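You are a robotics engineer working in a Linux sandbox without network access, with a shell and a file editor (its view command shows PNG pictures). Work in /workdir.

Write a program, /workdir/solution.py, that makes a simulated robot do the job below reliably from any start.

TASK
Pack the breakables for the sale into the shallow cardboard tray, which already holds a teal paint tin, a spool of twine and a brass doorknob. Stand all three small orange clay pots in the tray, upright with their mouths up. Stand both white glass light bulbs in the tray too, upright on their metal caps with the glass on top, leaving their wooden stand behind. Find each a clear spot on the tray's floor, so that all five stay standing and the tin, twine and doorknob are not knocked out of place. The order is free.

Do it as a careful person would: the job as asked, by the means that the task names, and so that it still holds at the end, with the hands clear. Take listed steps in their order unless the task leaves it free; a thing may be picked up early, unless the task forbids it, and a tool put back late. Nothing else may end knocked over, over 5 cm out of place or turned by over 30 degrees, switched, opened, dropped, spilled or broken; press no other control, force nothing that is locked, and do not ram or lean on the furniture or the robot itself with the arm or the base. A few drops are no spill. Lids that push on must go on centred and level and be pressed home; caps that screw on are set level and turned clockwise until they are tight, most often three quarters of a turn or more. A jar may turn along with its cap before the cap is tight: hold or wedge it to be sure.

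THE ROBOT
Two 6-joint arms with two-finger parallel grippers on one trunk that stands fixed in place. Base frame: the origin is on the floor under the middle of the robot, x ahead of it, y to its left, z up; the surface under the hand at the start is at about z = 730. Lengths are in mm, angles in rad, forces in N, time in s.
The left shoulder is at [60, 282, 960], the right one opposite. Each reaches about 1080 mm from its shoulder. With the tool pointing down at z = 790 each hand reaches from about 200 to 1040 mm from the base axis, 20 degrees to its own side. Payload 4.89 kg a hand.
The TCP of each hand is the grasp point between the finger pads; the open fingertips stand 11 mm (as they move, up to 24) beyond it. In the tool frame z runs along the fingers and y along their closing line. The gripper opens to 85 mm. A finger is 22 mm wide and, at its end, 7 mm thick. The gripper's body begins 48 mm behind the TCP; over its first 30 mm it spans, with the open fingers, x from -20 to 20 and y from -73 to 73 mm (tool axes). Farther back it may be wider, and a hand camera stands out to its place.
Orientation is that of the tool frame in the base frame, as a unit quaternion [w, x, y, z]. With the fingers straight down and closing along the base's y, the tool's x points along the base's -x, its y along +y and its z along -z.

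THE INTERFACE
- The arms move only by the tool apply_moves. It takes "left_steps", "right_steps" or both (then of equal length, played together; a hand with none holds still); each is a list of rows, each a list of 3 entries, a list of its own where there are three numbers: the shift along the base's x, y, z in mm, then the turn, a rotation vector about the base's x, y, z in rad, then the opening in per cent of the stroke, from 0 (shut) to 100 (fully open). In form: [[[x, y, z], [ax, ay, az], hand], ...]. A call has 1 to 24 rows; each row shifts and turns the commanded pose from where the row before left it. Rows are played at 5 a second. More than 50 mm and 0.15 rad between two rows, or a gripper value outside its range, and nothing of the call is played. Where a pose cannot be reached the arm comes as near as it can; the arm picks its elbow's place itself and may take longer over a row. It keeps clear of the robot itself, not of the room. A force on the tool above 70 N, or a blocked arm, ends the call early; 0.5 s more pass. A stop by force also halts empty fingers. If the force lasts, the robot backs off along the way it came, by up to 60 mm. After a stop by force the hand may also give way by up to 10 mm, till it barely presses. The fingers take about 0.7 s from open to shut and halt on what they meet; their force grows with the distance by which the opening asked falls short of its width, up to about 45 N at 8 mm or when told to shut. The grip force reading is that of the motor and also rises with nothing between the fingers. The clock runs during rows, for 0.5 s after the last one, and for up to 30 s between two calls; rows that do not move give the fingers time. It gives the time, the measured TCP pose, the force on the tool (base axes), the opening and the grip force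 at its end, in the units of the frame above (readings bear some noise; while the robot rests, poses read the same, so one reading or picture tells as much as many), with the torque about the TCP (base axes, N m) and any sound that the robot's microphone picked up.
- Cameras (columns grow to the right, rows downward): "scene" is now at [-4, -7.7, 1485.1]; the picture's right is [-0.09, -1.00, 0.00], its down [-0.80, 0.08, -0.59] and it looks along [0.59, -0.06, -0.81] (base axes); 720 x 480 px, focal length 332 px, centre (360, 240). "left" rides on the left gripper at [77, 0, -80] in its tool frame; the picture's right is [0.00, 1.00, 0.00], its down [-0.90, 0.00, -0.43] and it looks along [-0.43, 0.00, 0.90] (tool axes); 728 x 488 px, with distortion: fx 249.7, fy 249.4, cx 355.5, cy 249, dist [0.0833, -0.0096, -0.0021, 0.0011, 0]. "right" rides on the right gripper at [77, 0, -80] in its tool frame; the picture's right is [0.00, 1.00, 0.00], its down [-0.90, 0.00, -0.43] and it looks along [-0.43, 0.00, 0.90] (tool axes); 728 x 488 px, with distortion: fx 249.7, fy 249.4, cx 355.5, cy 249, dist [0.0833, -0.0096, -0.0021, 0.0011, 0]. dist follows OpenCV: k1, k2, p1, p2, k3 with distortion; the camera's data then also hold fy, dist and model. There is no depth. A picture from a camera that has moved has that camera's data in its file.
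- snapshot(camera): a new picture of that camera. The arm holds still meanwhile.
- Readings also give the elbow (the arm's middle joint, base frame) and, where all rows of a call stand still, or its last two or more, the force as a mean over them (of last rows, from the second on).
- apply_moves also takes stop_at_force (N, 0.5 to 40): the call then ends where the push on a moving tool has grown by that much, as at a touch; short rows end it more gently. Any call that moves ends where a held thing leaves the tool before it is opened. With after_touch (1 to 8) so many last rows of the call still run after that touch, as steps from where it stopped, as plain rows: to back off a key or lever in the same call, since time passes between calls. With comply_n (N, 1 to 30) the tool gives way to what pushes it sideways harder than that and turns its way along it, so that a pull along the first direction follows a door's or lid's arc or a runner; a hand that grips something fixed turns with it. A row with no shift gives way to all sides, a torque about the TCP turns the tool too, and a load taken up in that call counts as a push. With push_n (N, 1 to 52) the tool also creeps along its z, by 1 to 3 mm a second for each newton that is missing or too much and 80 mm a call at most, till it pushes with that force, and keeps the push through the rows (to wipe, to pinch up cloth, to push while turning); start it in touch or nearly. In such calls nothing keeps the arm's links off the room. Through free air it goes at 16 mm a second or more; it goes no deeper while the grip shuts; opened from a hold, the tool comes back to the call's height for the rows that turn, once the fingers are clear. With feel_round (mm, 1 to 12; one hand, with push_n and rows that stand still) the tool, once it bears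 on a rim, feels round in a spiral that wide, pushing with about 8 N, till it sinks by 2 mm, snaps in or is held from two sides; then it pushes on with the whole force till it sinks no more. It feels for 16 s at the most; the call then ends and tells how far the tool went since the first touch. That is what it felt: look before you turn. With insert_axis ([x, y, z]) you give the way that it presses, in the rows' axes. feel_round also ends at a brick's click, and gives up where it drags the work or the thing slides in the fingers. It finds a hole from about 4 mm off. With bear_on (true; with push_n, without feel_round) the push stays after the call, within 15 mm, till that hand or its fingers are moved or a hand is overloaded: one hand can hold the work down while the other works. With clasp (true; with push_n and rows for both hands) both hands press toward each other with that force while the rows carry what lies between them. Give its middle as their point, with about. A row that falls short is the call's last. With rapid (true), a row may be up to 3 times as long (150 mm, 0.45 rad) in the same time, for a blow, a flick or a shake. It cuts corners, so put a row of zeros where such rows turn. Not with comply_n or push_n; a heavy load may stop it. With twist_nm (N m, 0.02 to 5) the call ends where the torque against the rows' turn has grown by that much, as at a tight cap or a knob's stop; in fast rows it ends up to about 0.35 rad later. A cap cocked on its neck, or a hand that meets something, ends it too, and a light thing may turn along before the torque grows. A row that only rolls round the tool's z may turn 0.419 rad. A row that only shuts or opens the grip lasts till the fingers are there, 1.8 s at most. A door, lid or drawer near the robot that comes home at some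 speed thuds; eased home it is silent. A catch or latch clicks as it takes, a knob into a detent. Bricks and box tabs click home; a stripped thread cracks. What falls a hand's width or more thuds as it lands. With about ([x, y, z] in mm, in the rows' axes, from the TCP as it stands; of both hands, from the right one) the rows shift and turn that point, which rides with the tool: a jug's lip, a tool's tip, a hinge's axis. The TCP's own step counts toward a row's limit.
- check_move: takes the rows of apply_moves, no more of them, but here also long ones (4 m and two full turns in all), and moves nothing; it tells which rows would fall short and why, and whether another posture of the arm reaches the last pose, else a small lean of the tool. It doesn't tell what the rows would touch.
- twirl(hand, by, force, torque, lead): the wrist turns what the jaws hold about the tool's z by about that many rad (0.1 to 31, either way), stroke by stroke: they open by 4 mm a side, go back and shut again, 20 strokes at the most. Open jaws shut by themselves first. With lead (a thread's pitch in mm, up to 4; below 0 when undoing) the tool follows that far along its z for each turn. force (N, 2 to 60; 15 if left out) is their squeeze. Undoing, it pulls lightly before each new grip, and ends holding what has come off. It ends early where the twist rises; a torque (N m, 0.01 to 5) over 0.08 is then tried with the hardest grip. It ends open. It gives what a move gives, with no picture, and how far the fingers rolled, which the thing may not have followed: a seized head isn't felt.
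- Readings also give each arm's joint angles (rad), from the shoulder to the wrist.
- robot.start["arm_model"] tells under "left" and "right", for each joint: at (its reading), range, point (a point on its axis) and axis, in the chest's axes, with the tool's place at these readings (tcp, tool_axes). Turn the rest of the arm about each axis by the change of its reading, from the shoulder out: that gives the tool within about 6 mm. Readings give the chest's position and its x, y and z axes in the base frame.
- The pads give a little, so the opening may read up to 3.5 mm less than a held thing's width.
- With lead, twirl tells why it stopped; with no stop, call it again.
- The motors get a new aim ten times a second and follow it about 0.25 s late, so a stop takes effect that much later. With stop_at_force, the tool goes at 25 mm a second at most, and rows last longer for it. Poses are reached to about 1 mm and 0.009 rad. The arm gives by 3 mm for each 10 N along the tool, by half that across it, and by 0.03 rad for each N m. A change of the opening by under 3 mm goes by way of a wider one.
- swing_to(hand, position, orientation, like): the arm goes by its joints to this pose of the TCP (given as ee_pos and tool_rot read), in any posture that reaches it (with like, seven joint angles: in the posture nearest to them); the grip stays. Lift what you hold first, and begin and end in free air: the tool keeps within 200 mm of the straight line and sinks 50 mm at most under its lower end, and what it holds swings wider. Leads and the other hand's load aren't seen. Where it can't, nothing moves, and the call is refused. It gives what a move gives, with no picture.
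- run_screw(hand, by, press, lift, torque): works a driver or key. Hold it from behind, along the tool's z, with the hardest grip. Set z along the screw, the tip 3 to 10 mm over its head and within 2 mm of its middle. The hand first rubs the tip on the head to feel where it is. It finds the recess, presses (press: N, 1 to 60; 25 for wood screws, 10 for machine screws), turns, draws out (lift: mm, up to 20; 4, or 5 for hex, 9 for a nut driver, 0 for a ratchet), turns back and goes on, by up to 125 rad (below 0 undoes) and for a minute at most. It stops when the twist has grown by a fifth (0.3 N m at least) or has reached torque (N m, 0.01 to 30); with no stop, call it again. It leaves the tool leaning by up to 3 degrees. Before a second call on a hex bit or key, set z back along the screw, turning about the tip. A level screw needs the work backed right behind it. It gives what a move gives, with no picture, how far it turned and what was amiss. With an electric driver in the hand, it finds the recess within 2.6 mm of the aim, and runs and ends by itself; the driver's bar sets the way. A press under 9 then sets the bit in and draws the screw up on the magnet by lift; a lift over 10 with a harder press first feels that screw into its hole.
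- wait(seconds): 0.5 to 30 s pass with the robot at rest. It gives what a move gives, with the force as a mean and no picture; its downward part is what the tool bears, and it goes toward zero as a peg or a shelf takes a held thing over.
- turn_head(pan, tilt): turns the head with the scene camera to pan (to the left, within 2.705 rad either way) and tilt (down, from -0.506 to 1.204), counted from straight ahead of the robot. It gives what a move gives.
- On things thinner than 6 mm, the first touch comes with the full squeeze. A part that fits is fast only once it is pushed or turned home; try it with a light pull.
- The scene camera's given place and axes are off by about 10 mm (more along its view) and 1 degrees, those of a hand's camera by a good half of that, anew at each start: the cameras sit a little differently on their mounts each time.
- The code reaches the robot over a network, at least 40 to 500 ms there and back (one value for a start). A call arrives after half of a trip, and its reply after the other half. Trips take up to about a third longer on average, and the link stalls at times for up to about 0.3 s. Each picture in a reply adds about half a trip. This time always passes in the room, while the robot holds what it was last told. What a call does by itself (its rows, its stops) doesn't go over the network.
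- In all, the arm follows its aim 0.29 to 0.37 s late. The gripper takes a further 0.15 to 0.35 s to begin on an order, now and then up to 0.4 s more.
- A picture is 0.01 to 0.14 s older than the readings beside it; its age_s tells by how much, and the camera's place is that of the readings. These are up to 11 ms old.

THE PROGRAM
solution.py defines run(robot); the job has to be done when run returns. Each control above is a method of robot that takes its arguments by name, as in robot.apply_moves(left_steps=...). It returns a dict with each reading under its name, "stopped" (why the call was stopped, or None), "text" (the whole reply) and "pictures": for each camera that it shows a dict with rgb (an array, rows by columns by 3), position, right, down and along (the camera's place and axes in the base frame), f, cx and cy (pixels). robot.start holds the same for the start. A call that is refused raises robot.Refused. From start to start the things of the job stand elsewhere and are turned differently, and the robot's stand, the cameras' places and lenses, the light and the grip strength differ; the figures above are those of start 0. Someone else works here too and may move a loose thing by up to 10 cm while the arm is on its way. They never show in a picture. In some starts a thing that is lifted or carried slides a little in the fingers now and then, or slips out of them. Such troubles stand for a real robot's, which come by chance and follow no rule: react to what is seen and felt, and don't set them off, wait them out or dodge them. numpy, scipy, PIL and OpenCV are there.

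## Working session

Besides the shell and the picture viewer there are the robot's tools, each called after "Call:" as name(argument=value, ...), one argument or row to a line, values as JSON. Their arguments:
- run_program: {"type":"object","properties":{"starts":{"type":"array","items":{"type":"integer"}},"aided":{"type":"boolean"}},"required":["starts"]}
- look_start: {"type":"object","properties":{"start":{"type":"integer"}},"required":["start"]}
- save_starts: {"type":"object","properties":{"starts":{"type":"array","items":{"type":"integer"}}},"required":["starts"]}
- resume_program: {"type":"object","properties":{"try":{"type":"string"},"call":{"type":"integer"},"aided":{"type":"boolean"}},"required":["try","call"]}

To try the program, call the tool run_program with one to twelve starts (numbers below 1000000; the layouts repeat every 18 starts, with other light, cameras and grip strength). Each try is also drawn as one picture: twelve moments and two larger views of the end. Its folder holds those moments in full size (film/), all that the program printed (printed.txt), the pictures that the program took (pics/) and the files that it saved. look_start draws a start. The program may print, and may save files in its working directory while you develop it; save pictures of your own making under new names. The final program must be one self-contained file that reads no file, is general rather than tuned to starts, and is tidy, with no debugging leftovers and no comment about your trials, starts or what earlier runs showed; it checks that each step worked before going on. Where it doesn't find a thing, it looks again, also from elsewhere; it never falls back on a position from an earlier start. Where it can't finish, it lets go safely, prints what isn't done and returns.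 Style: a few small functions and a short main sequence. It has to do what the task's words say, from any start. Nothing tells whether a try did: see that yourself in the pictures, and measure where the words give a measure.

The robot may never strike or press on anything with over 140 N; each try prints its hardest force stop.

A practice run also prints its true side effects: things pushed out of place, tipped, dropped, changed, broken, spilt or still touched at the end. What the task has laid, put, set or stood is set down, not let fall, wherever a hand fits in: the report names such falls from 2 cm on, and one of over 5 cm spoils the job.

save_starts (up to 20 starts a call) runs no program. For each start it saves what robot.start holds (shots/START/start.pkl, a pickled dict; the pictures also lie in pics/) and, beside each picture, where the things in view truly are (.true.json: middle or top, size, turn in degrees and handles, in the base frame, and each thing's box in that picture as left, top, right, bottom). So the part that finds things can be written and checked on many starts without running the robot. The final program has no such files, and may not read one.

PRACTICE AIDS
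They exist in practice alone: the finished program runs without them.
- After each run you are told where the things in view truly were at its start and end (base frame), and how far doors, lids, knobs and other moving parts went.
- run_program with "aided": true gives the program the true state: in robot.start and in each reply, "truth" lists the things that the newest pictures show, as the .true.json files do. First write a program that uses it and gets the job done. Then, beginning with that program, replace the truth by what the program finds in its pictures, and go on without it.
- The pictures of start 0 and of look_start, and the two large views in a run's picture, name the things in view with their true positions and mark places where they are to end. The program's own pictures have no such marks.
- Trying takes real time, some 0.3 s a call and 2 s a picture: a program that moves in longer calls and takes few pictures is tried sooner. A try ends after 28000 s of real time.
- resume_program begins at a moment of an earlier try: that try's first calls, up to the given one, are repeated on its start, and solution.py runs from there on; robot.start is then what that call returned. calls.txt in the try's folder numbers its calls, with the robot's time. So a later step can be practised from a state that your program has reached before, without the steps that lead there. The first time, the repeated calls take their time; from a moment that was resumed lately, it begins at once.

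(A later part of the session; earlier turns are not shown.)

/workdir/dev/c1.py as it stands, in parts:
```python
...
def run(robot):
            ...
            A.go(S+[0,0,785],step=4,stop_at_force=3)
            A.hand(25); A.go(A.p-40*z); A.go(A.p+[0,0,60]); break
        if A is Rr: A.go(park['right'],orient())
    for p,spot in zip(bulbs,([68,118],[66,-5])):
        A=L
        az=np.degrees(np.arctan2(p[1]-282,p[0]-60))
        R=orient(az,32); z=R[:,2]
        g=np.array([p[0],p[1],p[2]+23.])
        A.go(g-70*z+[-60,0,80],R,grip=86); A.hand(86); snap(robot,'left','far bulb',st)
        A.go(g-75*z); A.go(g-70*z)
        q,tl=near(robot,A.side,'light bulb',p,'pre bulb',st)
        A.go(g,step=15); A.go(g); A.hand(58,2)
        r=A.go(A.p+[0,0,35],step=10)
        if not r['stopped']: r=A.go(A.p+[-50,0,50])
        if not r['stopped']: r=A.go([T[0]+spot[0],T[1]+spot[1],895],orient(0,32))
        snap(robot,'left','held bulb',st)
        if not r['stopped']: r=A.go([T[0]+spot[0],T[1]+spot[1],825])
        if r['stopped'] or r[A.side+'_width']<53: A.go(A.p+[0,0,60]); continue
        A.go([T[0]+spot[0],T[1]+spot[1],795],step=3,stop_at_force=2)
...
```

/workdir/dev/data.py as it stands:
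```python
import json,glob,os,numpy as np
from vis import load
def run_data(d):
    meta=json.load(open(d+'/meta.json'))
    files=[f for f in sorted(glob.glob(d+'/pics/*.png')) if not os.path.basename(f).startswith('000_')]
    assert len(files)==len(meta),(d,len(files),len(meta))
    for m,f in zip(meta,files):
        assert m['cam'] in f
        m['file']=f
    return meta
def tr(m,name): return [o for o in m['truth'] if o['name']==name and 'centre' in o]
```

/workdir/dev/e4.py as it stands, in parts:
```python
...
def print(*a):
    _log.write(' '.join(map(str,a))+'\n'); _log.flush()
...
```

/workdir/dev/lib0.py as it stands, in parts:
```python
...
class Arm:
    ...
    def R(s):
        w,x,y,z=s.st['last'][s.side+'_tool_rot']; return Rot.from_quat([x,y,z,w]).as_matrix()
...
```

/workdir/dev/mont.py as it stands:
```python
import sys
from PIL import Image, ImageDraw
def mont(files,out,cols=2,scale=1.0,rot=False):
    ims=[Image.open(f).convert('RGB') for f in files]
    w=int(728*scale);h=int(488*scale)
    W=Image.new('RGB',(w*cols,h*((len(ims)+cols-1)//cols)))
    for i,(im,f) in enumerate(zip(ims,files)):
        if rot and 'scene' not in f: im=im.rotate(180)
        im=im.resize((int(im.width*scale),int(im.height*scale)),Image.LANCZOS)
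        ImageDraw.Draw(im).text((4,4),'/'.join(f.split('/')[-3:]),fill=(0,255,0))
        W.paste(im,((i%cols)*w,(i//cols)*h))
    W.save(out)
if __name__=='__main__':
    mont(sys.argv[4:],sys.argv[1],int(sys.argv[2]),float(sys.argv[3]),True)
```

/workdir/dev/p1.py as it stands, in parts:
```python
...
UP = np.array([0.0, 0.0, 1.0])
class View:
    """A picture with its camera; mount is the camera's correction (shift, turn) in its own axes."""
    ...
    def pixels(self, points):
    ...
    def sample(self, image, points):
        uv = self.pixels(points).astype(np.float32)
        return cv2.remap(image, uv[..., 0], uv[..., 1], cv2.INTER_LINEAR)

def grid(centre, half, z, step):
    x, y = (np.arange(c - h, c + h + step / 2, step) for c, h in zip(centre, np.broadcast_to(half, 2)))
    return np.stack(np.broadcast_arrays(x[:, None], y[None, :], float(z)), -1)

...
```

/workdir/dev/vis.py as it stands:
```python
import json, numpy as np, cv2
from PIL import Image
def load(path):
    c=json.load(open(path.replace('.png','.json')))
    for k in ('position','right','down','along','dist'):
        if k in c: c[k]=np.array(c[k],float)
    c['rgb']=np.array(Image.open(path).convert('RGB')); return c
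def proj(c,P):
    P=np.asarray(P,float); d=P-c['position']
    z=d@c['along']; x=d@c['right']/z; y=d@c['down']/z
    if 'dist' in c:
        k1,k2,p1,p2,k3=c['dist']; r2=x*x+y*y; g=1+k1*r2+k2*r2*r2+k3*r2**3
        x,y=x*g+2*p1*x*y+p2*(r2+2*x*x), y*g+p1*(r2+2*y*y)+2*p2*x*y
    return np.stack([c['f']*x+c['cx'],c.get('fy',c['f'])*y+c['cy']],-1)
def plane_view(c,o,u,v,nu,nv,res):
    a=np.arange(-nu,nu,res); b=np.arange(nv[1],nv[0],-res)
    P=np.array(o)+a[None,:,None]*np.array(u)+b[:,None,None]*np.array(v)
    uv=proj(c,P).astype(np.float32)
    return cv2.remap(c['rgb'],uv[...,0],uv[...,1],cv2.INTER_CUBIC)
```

View /workdir/v.png

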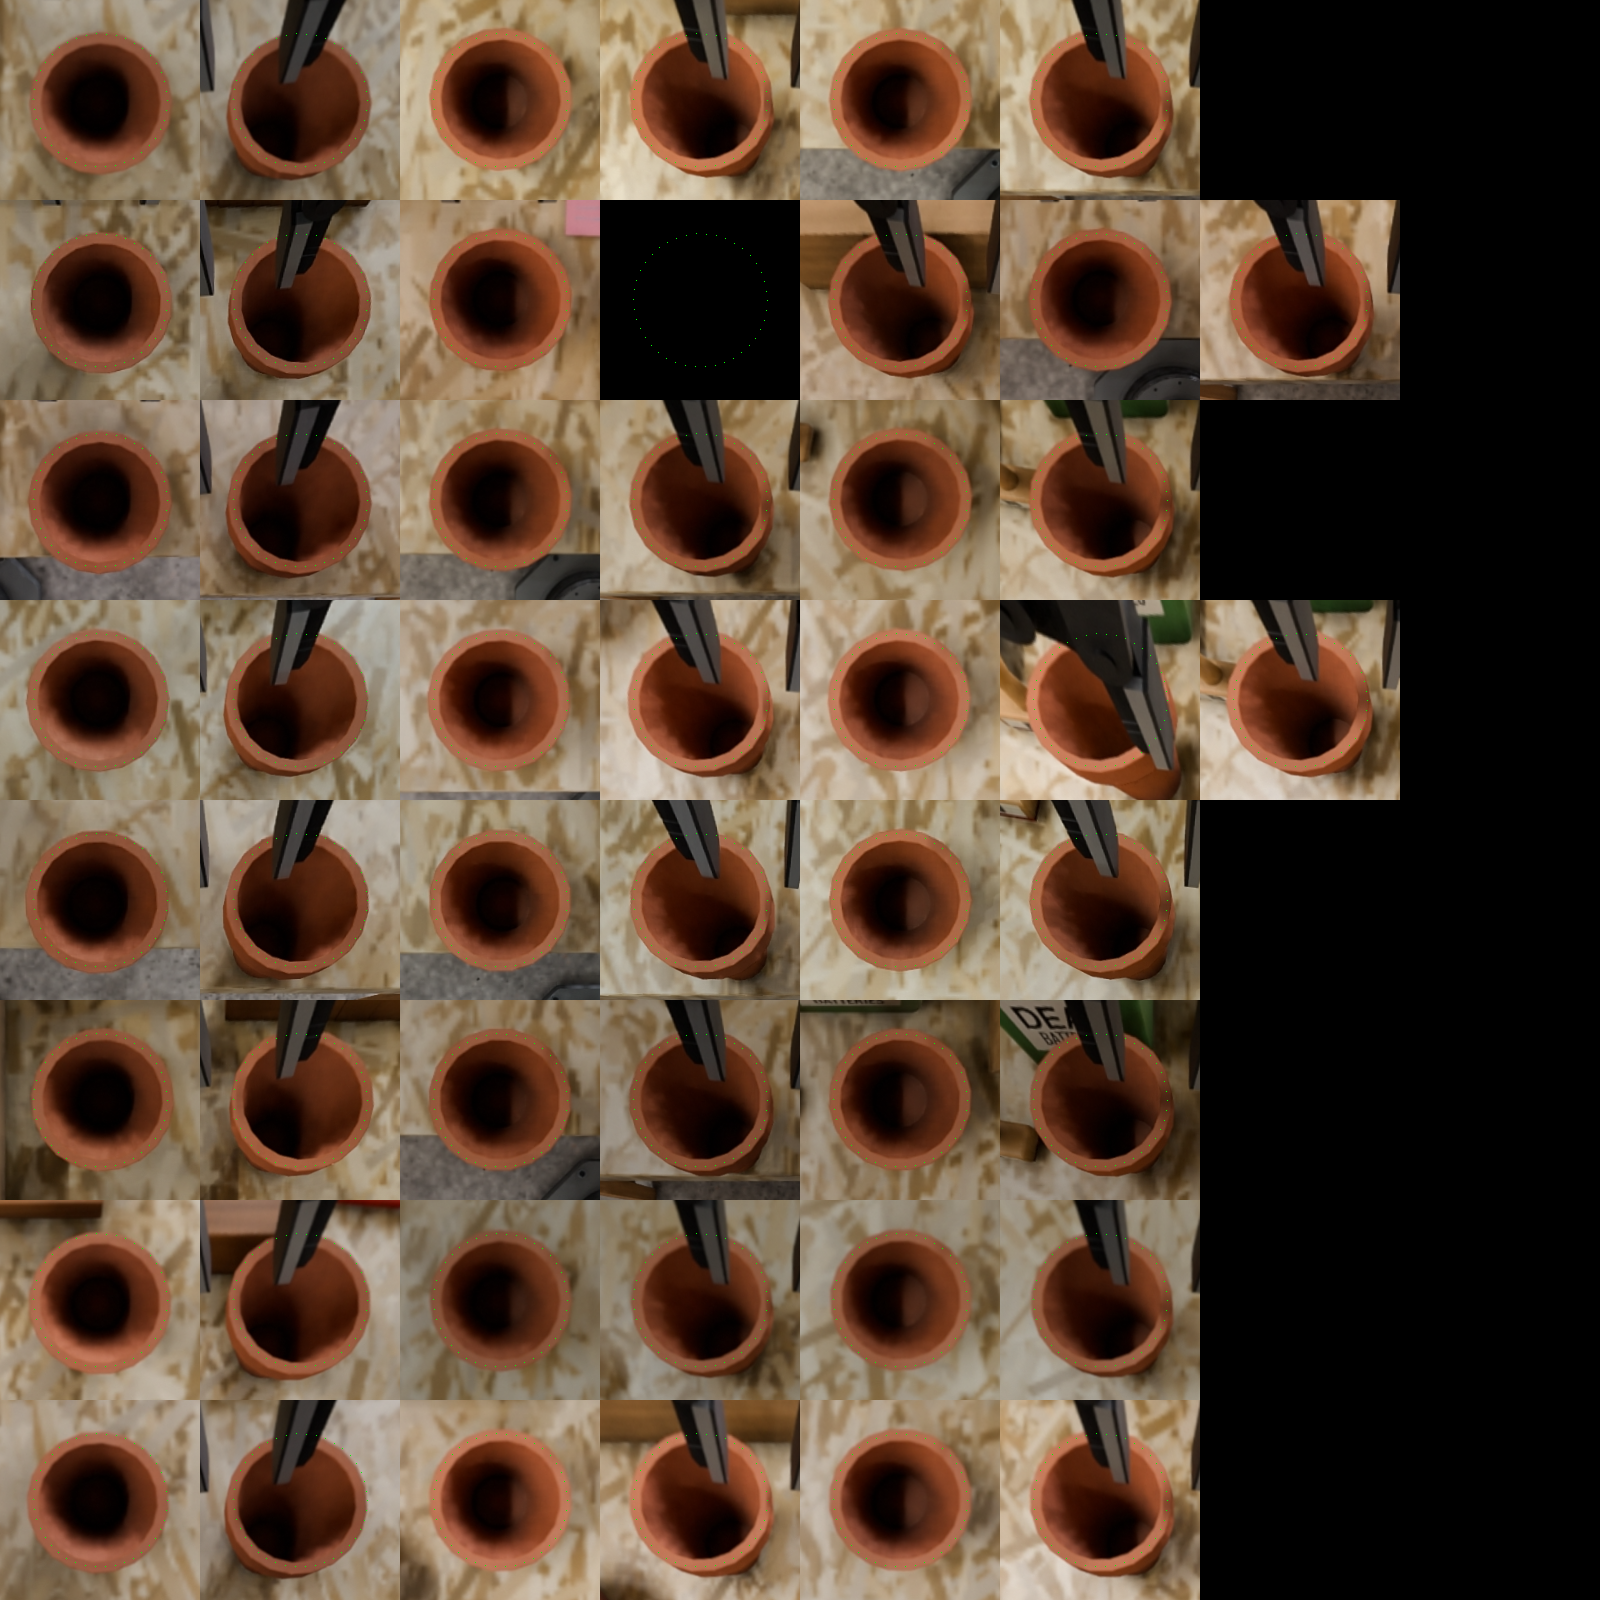

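```bash
cd /workdir; python3 -c "import matplotlib; print(matplotlib.__version__)"; cat > dev/t3.py <<'E'
import sys,time,pickle; sys.path.insert(0,'dev')
from data import *; from p1 import *
from PIL import Image
M=pickle.load(open('dev/mounts.pkl','rb'))
def disc(c,r0,r1,z):
    G=grid(c[:2],r1,z,1.); r=np.linalg.norm(G[...,:2]-c[:2],axis=-1); return G[(r>=r0)&(r<=r1)][None]
def st(px):
    px=px.reshape(-1,3).astype(float)+6
    a=np.log(px[:,0]/px[:,1]); b=np.log(px[:,1]/px[:,2]); l=px[:,1]
    q=lambda v,f: '/'.join(f%x for x in np.percentile(v,[5,50,95]))
    return 'a %s b %s G %s'%(q(a,'%.2f'),q(b,'%.2f'),q(l,'%d'))
for d in sorted(glob.glob('runs/007_start*'))[:10]:
    m=run_data(d); print(d)
    x=[x for x in m if x['tag']=='end'][0]
    v=View(load(x['file']),M[d,x['cam']])
    T=np.array(tr(x,'cob tray')[0]['centre'])
    print('  table',st(v.sample(v.rgb,grid(T[:2]+[-20,300],[100,80],730,2))), '| floor',st(v.sample(v.rgb,grid(T[:2]+[20,-70],[20,10],734,1))))
    print('  pot  ',st(np.hstack([v.sample(v.rgb,disc(np.array(o['centre']),36,39,801)) for o in tr(x,'clay pot')])),'| bulb',st(np.hstack([v.sample(v.rgb,disc(np.array(o['centre']),0,24,812)) for o in tr(x,'light bulb')])))
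    print('  twine',st(v.sample(v.rgb,disc(np.array(tr(x,'twine spool')[0]['centre']),15,30,794))),'| knob',st(v.sample(v.rgb,disc(np.array(tr(x,'brass doorknob')[0]['centre']),0,20,785))))
E
python3 dev/t3.py; python3 dev/mont.py m0.png 3 0.8 $(for s in 0 1 2 4 7 8 12 14 16; do ls runs/007_start$s/pics/*.png | tail -1; done)
```

```text
runs/007_start0
  table a 0.05/0.08/0.12 b 0.12/0.16/0.24 G 143/167/182 | floor a 0.20/0.23/0.26 b 0.33/0.37/0.42 G 55/85/103
  pot   a 0.45/0.50/0.61 b 0.33/0.38/0.52 G 66/92/103 | bulb a -0.01/0.01/0.04 b 0.04/0.06/0.10 G 136/179/191
  twine a 0.17/0.20/0.26 b 0.39/0.48/0.68 G 58/95/118 | knob a 0.24/0.26/0.34 b 1.04/1.27/1.90 G 71/96/111
runs/007_start1
  table a 0.10/0.13/0.18 b 0.12/0.16/0.25 G 134/158/176 | floor a 0.25/0.27/0.30 b 0.33/0.36/0.40 G 56/80/93
  pot   a 0.51/0.56/0.69 b 0.33/0.38/0.56 G 57/84/92 | bulb a 0.04/0.05/0.11 b 0.02/0.05/0.11 G 113/170/184
  twine a 0.22/0.26/0.35 b 0.39/0.49/0.75 G 46/80/102 | knob a 0.28/0.31/0.43 b 1.12/1.32/2.18 G 61/86/95
runs/007_start12
  table a 0.06/0.09/0.14 b 0.12/0.16/0.24 G 138/163/179 | floor a 0.22/0.24/0.26 b 0.33/0.36/0.41 G 56/85/98
  pot   a 0.48/0.52/0.61 b 0.33/0.38/0.48 G 63/89/97 | bulb a 0.01/0.02/0.07 b 0.04/0.06/0.10 G 121/174/190
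  twine a 0.18/0.22/0.28 b 0.40/0.49/0.67 G 54/88/111 | knob a 0.25/0.28/0.35 b 1.09/1.29/1.95 G 68/92/103
runs/007_start14
  table a 0.04/0.07/0.11 b 0.06/0.09/0.16 G 196/225/241 | floor a 0.21/0.22/0.25 b 0.27/0.30/0.35 G 80/119/136
  pot   a 0.42/0.48/0.57 b 0.26/0.31/0.40 G 97/128/148 | bulb a -0.01/0.00/0.04 b -0.00/0.01/0.05 G 181/239/254
  twine a 0.16/0.20/0.26 b 0.32/0.40/0.56 G 83/131/161 | knob a 0.24/0.27/0.31 b 0.93/1.27/1.56 G 102/126/153
runs/007_start16
  table a 0.02/0.05/0.10 b 0.07/0.11/0.20 G 140/166/181 | floor a 0.18/0.21/0.23 b 0.31/0.34/0.38 G 54/79/95
  pot   a 0.43/0.48/0.57 b 0.30/0.34/0.47 G 63/88/102 | bulb a -0.04/-0.03/0.03 b -0.02/0.01/0.07 G 124/177/193
  twine a 0.14/0.18/0.26 b 0.33/0.44/0.69 G 45/88/118 | knob a 0.21/0.25/0.30 b 0.99/1.38/1.77 G 65/89/111
runs/007_start17
  table a 0.06/0.09/0.14 b 0.09/0.13/0.22 G 131/155/170 | floor a 0.23/0.25/0.28 b 0.32/0.36/0.41 G 54/81/95
  pot   a 0.47/0.52/0.65 b 0.32/0.38/0.53 G 59/86/98 | bulb a 0.00/0.01/0.06 b 0.01/0.03/0.08 G 127/169/183
  twine a 0.19/0.22/0.29 b 0.38/0.48/0.71 G 48/86/111 | knob a 0.27/0.29/0.34 b 1.25/1.55/1.95 G 63/85/98
runs/007_start2
  table a 0.03/0.05/0.10 b 0.07/0.11/0.18 G 141/162/176 | floor a 0.19/0.21/0.24 b 0.29/0.33/0.39 G 56/84/101
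  pot   a 0.44/0.48/0.55 b 0.30/0.34/0.43 G 70/90/100 | bulb a -0.03/-0.02/0.03 b 0.01/0.02/0.06 G 129/171/184
  twine a 0.16/0.19/0.23 b 0.38/0.45/0.56 G 64/94/113 | knob a 0.23/0.25/0.31 b 1.05/1.29/1.72 G 74/97/107
runs/007_start4
  table a 0.05/0.07/0.12 b 0.06/0.09/0.16 G 153/177/193 | floor a 0.21/0.23/0.26 b 0.26/0.30/0.35 G 63/94/111
  pot   a 0.45/0.49/0.58 b 0.26/0.29/0.41 G 74/99/110 | bulb a -0.01/0.01/0.06 b -0.02/0.01/0.05 G 133/189/207
  twine a 0.17/0.20/0.25 b 0.32/0.40/0.53 G 67/101/124 | knob a 0.23/0.27/0.33 b 0.89/1.16/1.62 G 81/103/122
runs/007_start7
  table a 0.05/0.07/0.12 b 0.13/0.18/0.26 G 149/176/191 | floor a 0.20/0.22/0.25 b 0.36/0.39/0.45 G 58/89/105
  pot   a 0.46/0.50/0.60 b 0.36/0.41/0.57 G 67/95/105 | bulb a -0.02/-0.01/0.05 b 0.05/0.07/0.12 G 134/187/202
  twine a 0.17/0.20/0.26 b 0.41/0.51/0.71 G 61/97/120 | knob a 0.24/0.27/0.32 b 1.13/1.43/1.85 G 74/97/115
runs/007_start8
  table a 0.07/0.10/0.15 b 0.09/0.13/0.21 G 157/183/198 | floor a 0.24/0.25/0.28 b 0.30/0.34/0.38 G 62/96/111
  pot   a 0.48/0.52/0.62 b 0.31/0.35/0.48 G 76/100/117 | bulb a 0.02/0.03/0.07 b 0.01/0.03/0.07 G 150/194/207
  twine a 0.20/0.23/0.30 b 0.37/0.46/0.61 G 61/103/124 | knob a 0.28/0.30/0.39 b 1.14/1.39/2.26 G 69/101/115Traceback (most recent call last):
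  File "<string>", line 1, in <module>
    import matplotlib; print(matplotlib.__version__)
    ^^^^^^^^^^^^^^^^^
ModuleNotFoundError: No module named 'matplotlib'
```

View /workdir/m0.png

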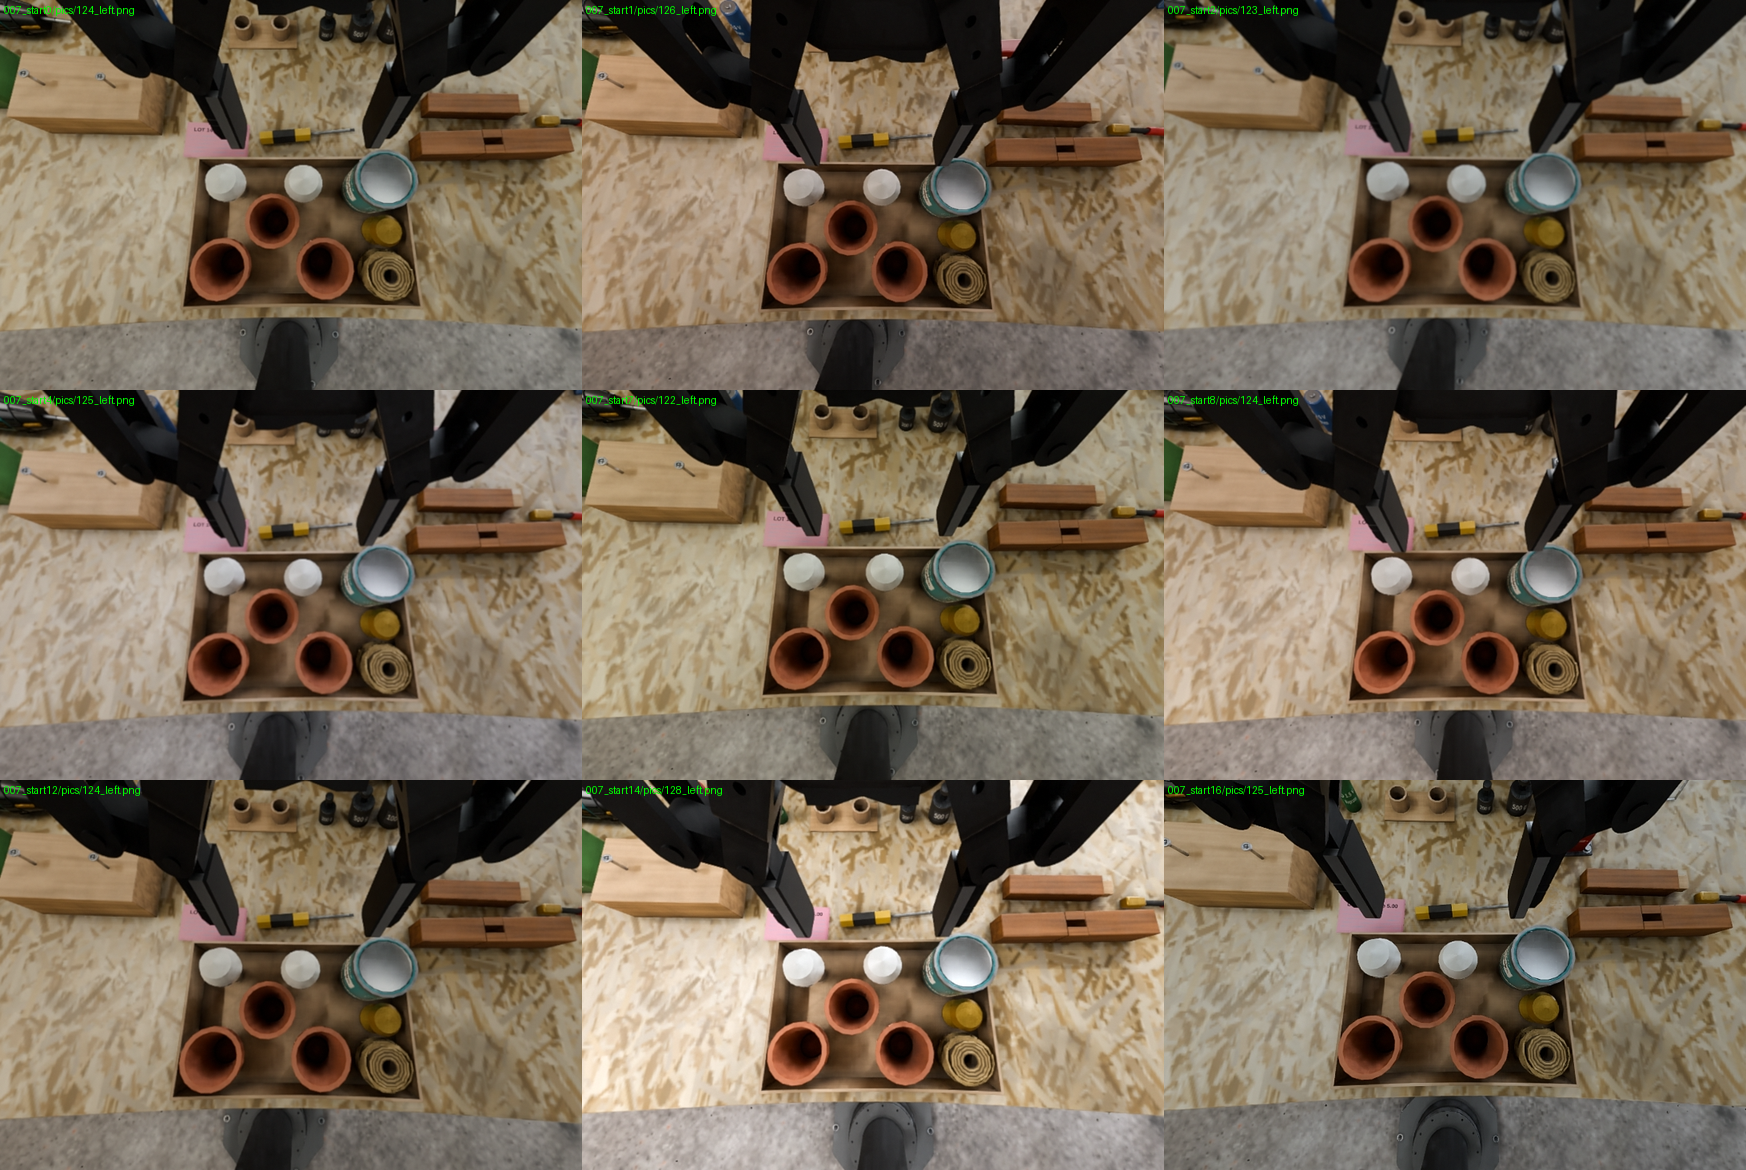

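```bash
cd /workdir; cat > dev/t4.py <<'E'
import sys,time,pickle; sys.path.insert(0,'dev')
from data import *; from p1 import *
from PIL import Image
rows=[]
for d in ['runs/007_start1','runs/007_start14','runs/007_start16']:
    m=run_data(d); 
    ims=[];ws=[]
    for tag in ('scene','far bulb','pre bulb'):
        x=[x for x in m if x['tag']==tag][0]
        rgb=load(x['file'])['rgb']
        if tag!='scene': rgb=rgb[::-1,::-1]; rgb=cv2.resize(rgb[60:380,124:604],(600,400))
        else: rgb=cv2.resize(rgb[40:240,200:500],(600,400))
        f=cv2.GaussianBlur(rgb.astype(np.float32),(0,0),1)+6
        w=np.log(f[...,0]/f[...,2])
        ims.append(rgb); ws.append(np.repeat(np.clip(200-w*500,0,255)[...,None],3,2).astype(np.uint8))
    rows+= [np.hstack(ims)]+([np.hstack(ws)] if d.endswith('t1') else [])
Image.fromarray(np.vstack(rows)).save('v.png')
E
python3 dev/t4.py
```

```text
(no output)
```

View /workdir/v.png

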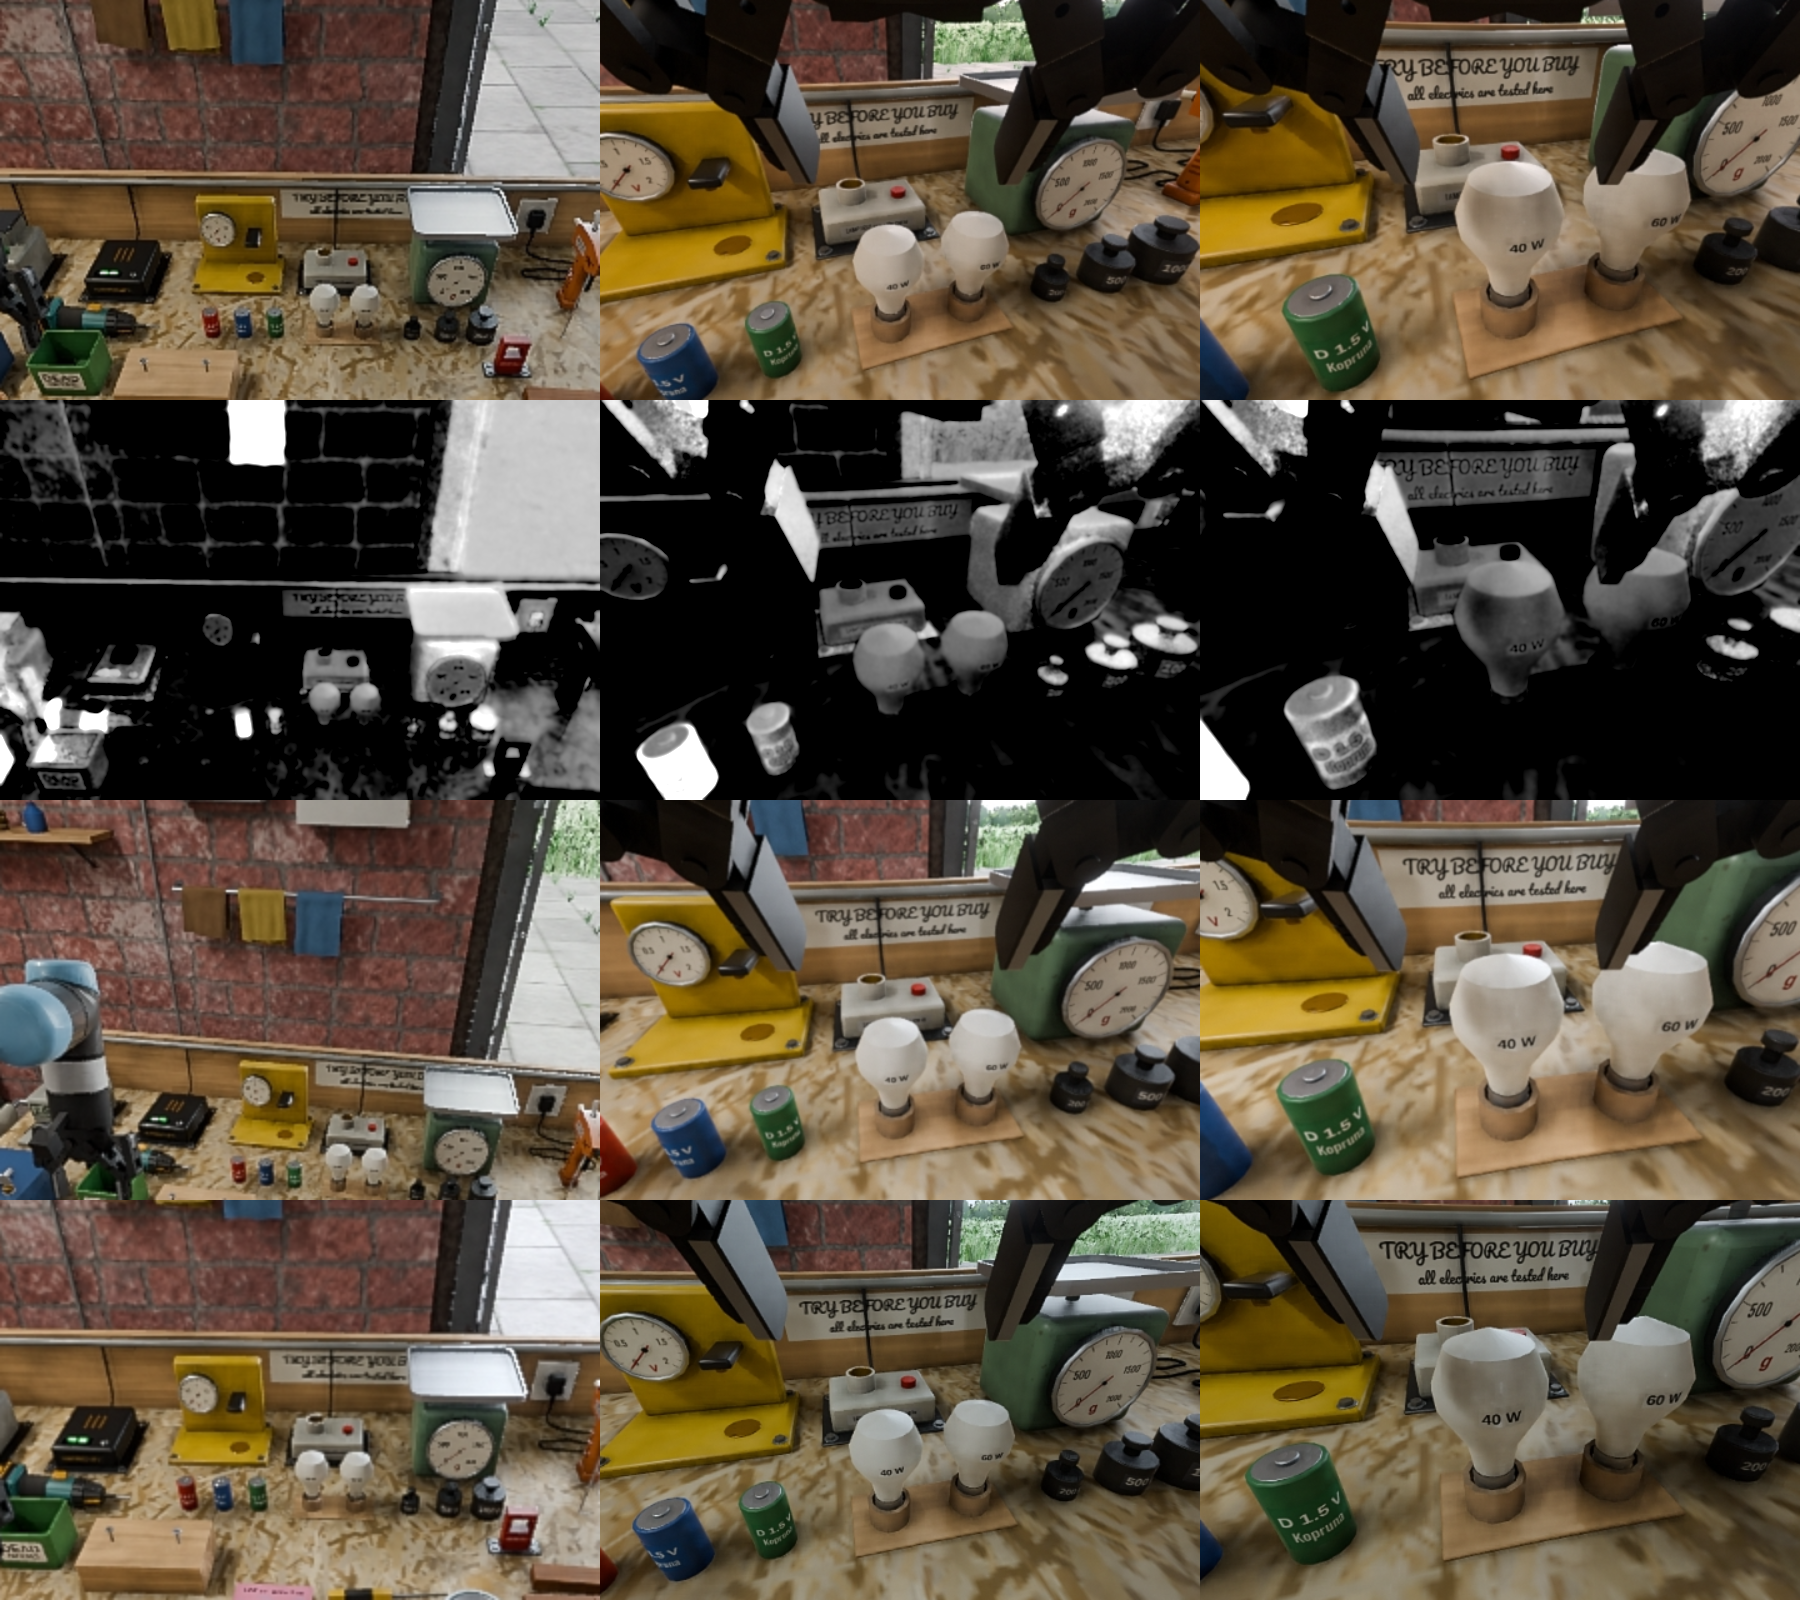

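```bash
cd /workdir; cat > dev/p2.py <<'E'
from p1 import *
import p1
PROFILES = {
    "pot": [(0, 26), (56, 37), (56, 42), (71, 42)],
    "bulb": [(0, 12), (27, 13), (45, 15), (78, 30), (101, 20), (108, 1)],
    "tin": [(0, 44), (99, 44)],
    "twine": [(0, 35), (60, 35)],
    "knob": [(0, 25), (6, 25), (10, 10), (28, 10), (42, 25), (54, 22), (60, 5)],
}
def unit(v): return v / np.linalg.norm(v, axis=-1, keepdims=True)
def across(axis):
    side = unit(np.cross(axis, [0.3, 0.9, 0.1]))
    return np.array([side, np.cross(axis, side)])
def rings(kind, foot, axis):
    height, radius = np.array(PROFILES[kind], float).T[:, :, None, None]
    turn = np.linspace(0, 2 * np.pi, 32, endpoint=False)
    return foot + height * axis + radius * (np.column_stack([np.cos(turn), np.sin(turn)]) @ across(axis))
def outline(kind, foot, axis, eye, count=64):
    rays = rings(kind, foot, axis) - eye
    sight = rays.mean((0, 1))
    frame = across(unit(sight))
    flat = rays @ frame.T * (sight @ sight / (rays @ sight))[..., None]
    mask = np.zeros((400, 400), np.uint8)
    for pair in zip(flat, flat[1:]):
        cv2.fillConvexPoly(mask, cv2.convexHull(np.int32(np.round((np.vstack(pair) * 2 + 200) * 8))), 1, shift=3)
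    border = max(cv2.findContours(mask, cv2.RETR_EXTERNAL, cv2.CHAIN_APPROX_NONE)[0], key=len)[:, 0]
    border = ndimage.gaussian_filter1d((border - 200) / 2, 3, axis=0, mode="wrap")
    normal = unit(np.roll(border, -2, 0) - np.roll(border, 2, 0))[:, ::-1] * [-1, 1]
    pick = np.linspace(0, len(border), count, endpoint=False).astype(int)
    return eye + sight + border[pick] @ frame, normal[pick] @ frame
E
cat > dev/t5.py <<'E'
import sys,time,pickle; sys.path.insert(0,'dev')
from data import *; from p2 import *
from PIL import Image
M=pickle.load(open('dev/mounts.pkl','rb'))
NM={'clay pot':'pot','light bulb':'bulb','enamel tin':'tin','twine spool':'twine','brass doorknob':'knob'}
tiles=[]
for d in ['runs/007_start0','runs/007_start14']:
  m=run_data(d)
  for i,name in ((0,'clay pot'),(5,'clay pot'),(7,'clay pot'),(1,'enamel tin'),(7,'enamel tin'),(7,'twine spool'),(5,'brass doorknob'),(7,'brass doorknob'),(8,'brass doorknob'),(-7,'light bulb'),(-6,'light bulb'),(-1,'light bulb')):
    x=m[i]; v=View(load(x['file']),M[d,x['cam']])
    o=min(tr(x,name),key=lambda o:np.linalg.norm(np.array(o['centre'])-v.position))
    foot=np.array(o['centre'][:2]+[o['foot_top_z'][0]])
    P,N=outline(NM[name],foot,UP,v.position)
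    c=P.mean(0); fr=across(unit(c-v.position)); a=np.arange(-75,75,.5)
    G=c+a[None,:,None]*fr[0]+a[:,None,None]*fr[1]
    im=v.sample(v.rgb,G).copy()
    for p,n in zip(P,N):
        q=((p-c)@fr.T+75)*2; r=((p+3*n-c)@fr.T+75)*2
        cv2.circle(im,tuple(np.round(q).astype(int)),1,(0,255,0),-1); cv2.circle(im,tuple(np.round(r).astype(int)),0,(0,0,255),-1)
    tiles.append(im)
Image.fromarray(np.vstack([np.hstack(tiles[i:i+6]) for i in range(0,24,6)])).save('v.png')
E
python3 dev/t5.py
```

```text
(no output)
```

View /workdir/v.png

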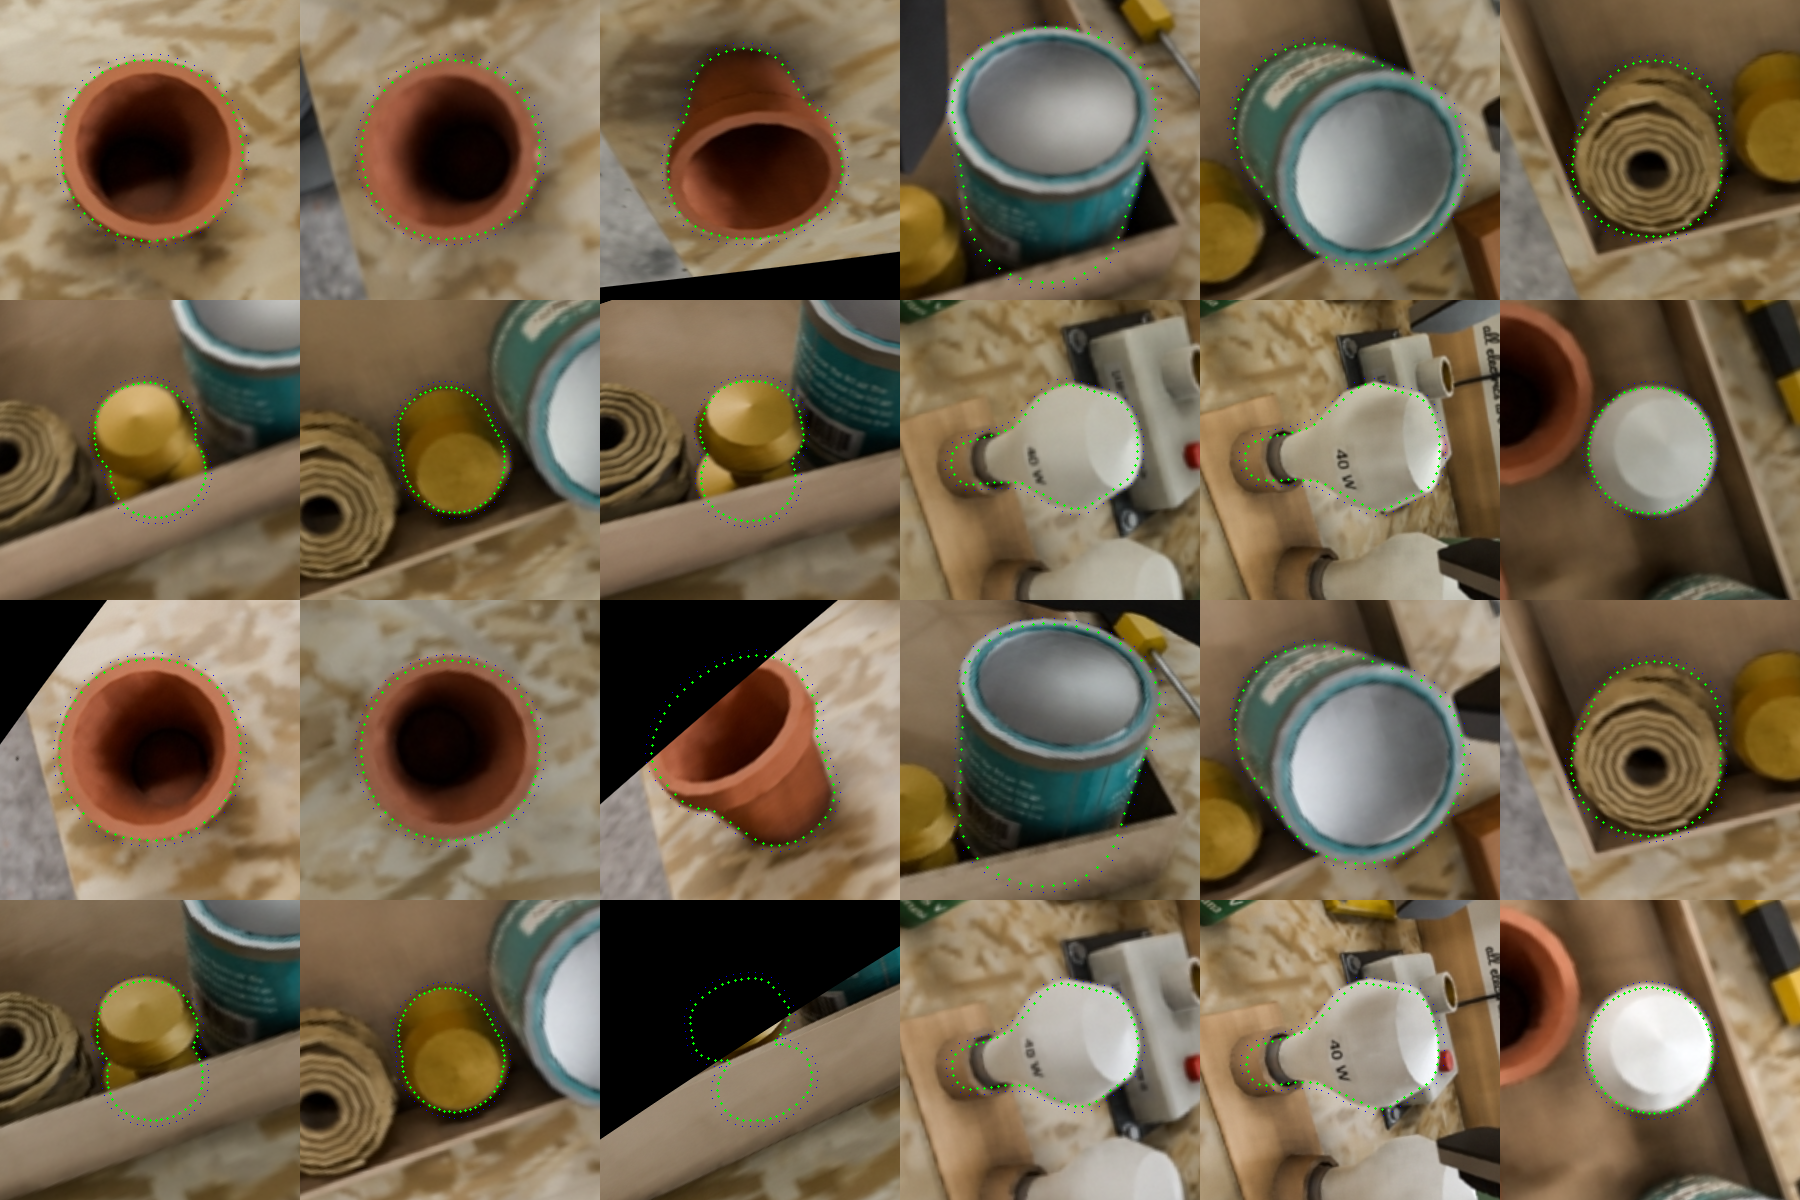

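```bash
cd /workdir; cat > dev/p3.py <<'E'
import functools
from p2 import *
import p1
PROFILES["bulb"] = [(27, 12), (42, 15), (78, 30.5), (101, 21), (109, 1)]
PROFILES["tin"] = [(0, 43), (90, 43), (90, 45), (99, 45)]
def ramp(value, zero, one):
    return np.clip((value - zero) / (one - zero), 0, 1)

def colour_maps(rgb):
    red, green, blue = np.log(cv2.GaussianBlur(rgb.astype(np.float32), (0, 0), 0.7) + 6).transpose(2, 0, 1)
    bright = green > np.percentile(green, 70)
    a, b, light = (c - np.median(c[bright]) for c in (red - green, green - blue, green))
    return {
        "pot": ramp(a - b / 2, 0.1, 0.27) * ramp(b, -0.05, 0.08) * ramp(a - b / 2, 0.9, 0.6),
        "bulb": ramp(abs(a + 0.06) + abs(b + 0.09), 0.6, 0) * ramp(light, -1.2, 0),
        "tin": ramp(-a - b, -0.1, 0.25),
        "twine": ramp(b - 1.2 * a, 0.04, 0.18) * ramp(b - a, 0.7, 0.45),
        "knob": ramp(b - a, 0.35, 0.7),
        "tray": ramp(a + b, 0.1, 0.3) * ramp(light, -0.1, -0.5),
        "light": light,
    }

def hand_mask(view, pos, R, width):
    mask = np.zeros(view.rgb.shape[:2], np.uint8)
    w = width / 2
    tip = 26 - 13 * (width / 85) ** 2
    for box in ([(-13, 13), (w - 3, w + 13), (-30, tip)], [(-13, 13), (-w - 13, -w + 3), (-30, tip)], [(-20, 20), (-w - 40, w + 40), (-75, tip - 36)]):
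        pts = pos + np.array(list(itertools.product(*[np.linspace(*s, 5) for s in box]))) @ R.T
        cv2.fillConvexPoly(mask, cv2.convexHull(view.pixels(pts).astype(np.int32)), 1)
    return mask > 0

class V(View):
    def __init__(self, picture, mount=np.zeros(6), hand=None):
        super().__init__(picture, mount)
        self.colour = colour_maps(self.rgb)
        self.hidden = np.zeros(self.rgb.shape[:2], bool) if hand is None else hand_mask(self, *hand)
        for m in self.colour.values(): m[self.hidden] = np.nan
    def look(self, kind, points):
        uv = self.pixels(points).astype(np.float32)
        return cv2.remap(self.colour[kind], uv[..., 0], uv[..., 1], cv2.INTER_LINEAR, borderValue=np.nan)

GAIN = {"bulb": 4}
def agreement(views, kind, foot, axis, shifts):
    """How well the outline of a thing at foot + each shift follows colour borders in the views (0 to 1)."""
    total, seen = 0, 0
    for view in views:
        points, normals = outline(kind, foot, axis, view.position)
        reach = normals * max(2, np.linalg.norm(foot - view.position) / 150)
        step = view.look(kind, points - reach + shifts[:, None]) - view.look(kind, points + reach + shifts[:, None])
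        total = total + np.nansum(np.tanh(GAIN.get(kind, 2) * step), 1) / len(points)
        seen = seen + np.isfinite(step).mean(1)
    return total / np.maximum(seen, 0.7)

def place(views, kind, foot, axis=UP, span=24):
    for half, step in ((span, 3), (4, 1), (1, 0.33)):
        shifts = grid((0, 0), half, 0, step).reshape(-1, 3)
        scores = agreement(views, kind, foot, axis, shifts)
        foot = foot + shifts[scores.argmax()]
    return scores.max(), foot

def blobs(views, kind, centre, half, z, count):
    plane = grid(centre, half, z, 4)
    maps = np.array([view.look(kind, plane) for view in views])
    mean = np.nansum(maps, 0) / np.maximum(np.isfinite(maps).sum(0), 1)
    blob = cv2.GaussianBlur(mean, (0, 0), 4.5) - cv2.GaussianBlur(mean, (0, 0), 12)
    peaks = (blob == ndimage.maximum_filter(blob, 11)) & (blob > 0.03)
    return plane[peaks][np.argsort(-blob[peaks])[:count]]
E
cat > dev/tv.py <<'E'
import sys,time,pickle; sys.path.insert(0,'dev')
from data import *; from p3 import *
from PIL import Image
M=pickle.load(open('dev/mounts.pkl','rb'))
NM={'pot':'clay pot','bulb':'light bulb','tin':'enamel tin','twine':'twine spool','knob':'brass doorknob'}
def mk(d,x):
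    if x['cam']=='scene': return V(load(x['file']))
    r=x['read']; c=x['cam']; w,*q=r[c+'_tool_rot']
    return V(load(x['file']),M[d,c],(np.array(r[c+'_ee_pos']),Rotation.from_quat(q+[w]).as_matrix(),r[c+'_width']))
RUNS=sorted(glob.glob('runs/007_start*'))
E
cat > dev/t6.py <<'E'
from tv import *
rows=[]
for d,i in (('runs/007_start1',7),('runs/007_start14',-1),('runs/007_start16',-6),('runs/007_start16',9)):
    v=mk(d,run_data(d)[i]); rgb=v.rgb.copy(); rgb[v.hidden]=rgb[v.hidden]//2+np.array([0,0,90],np.uint8)
    g=lambda *ks: np.nan_to_num(np.dstack([v.colour[k] for k in ks])*255).astype(np.uint8)
    rows.append(np.hstack([cv2.resize(im[::-1,::-1],(600,400)) for im in (rgb,g('pot','twine','knob'),g('tray','bulb','tin'))]))
Image.fromarray(np.vstack(rows)).save('v.png')
E
python3 dev/t6.py
```

```text
(no output)
```

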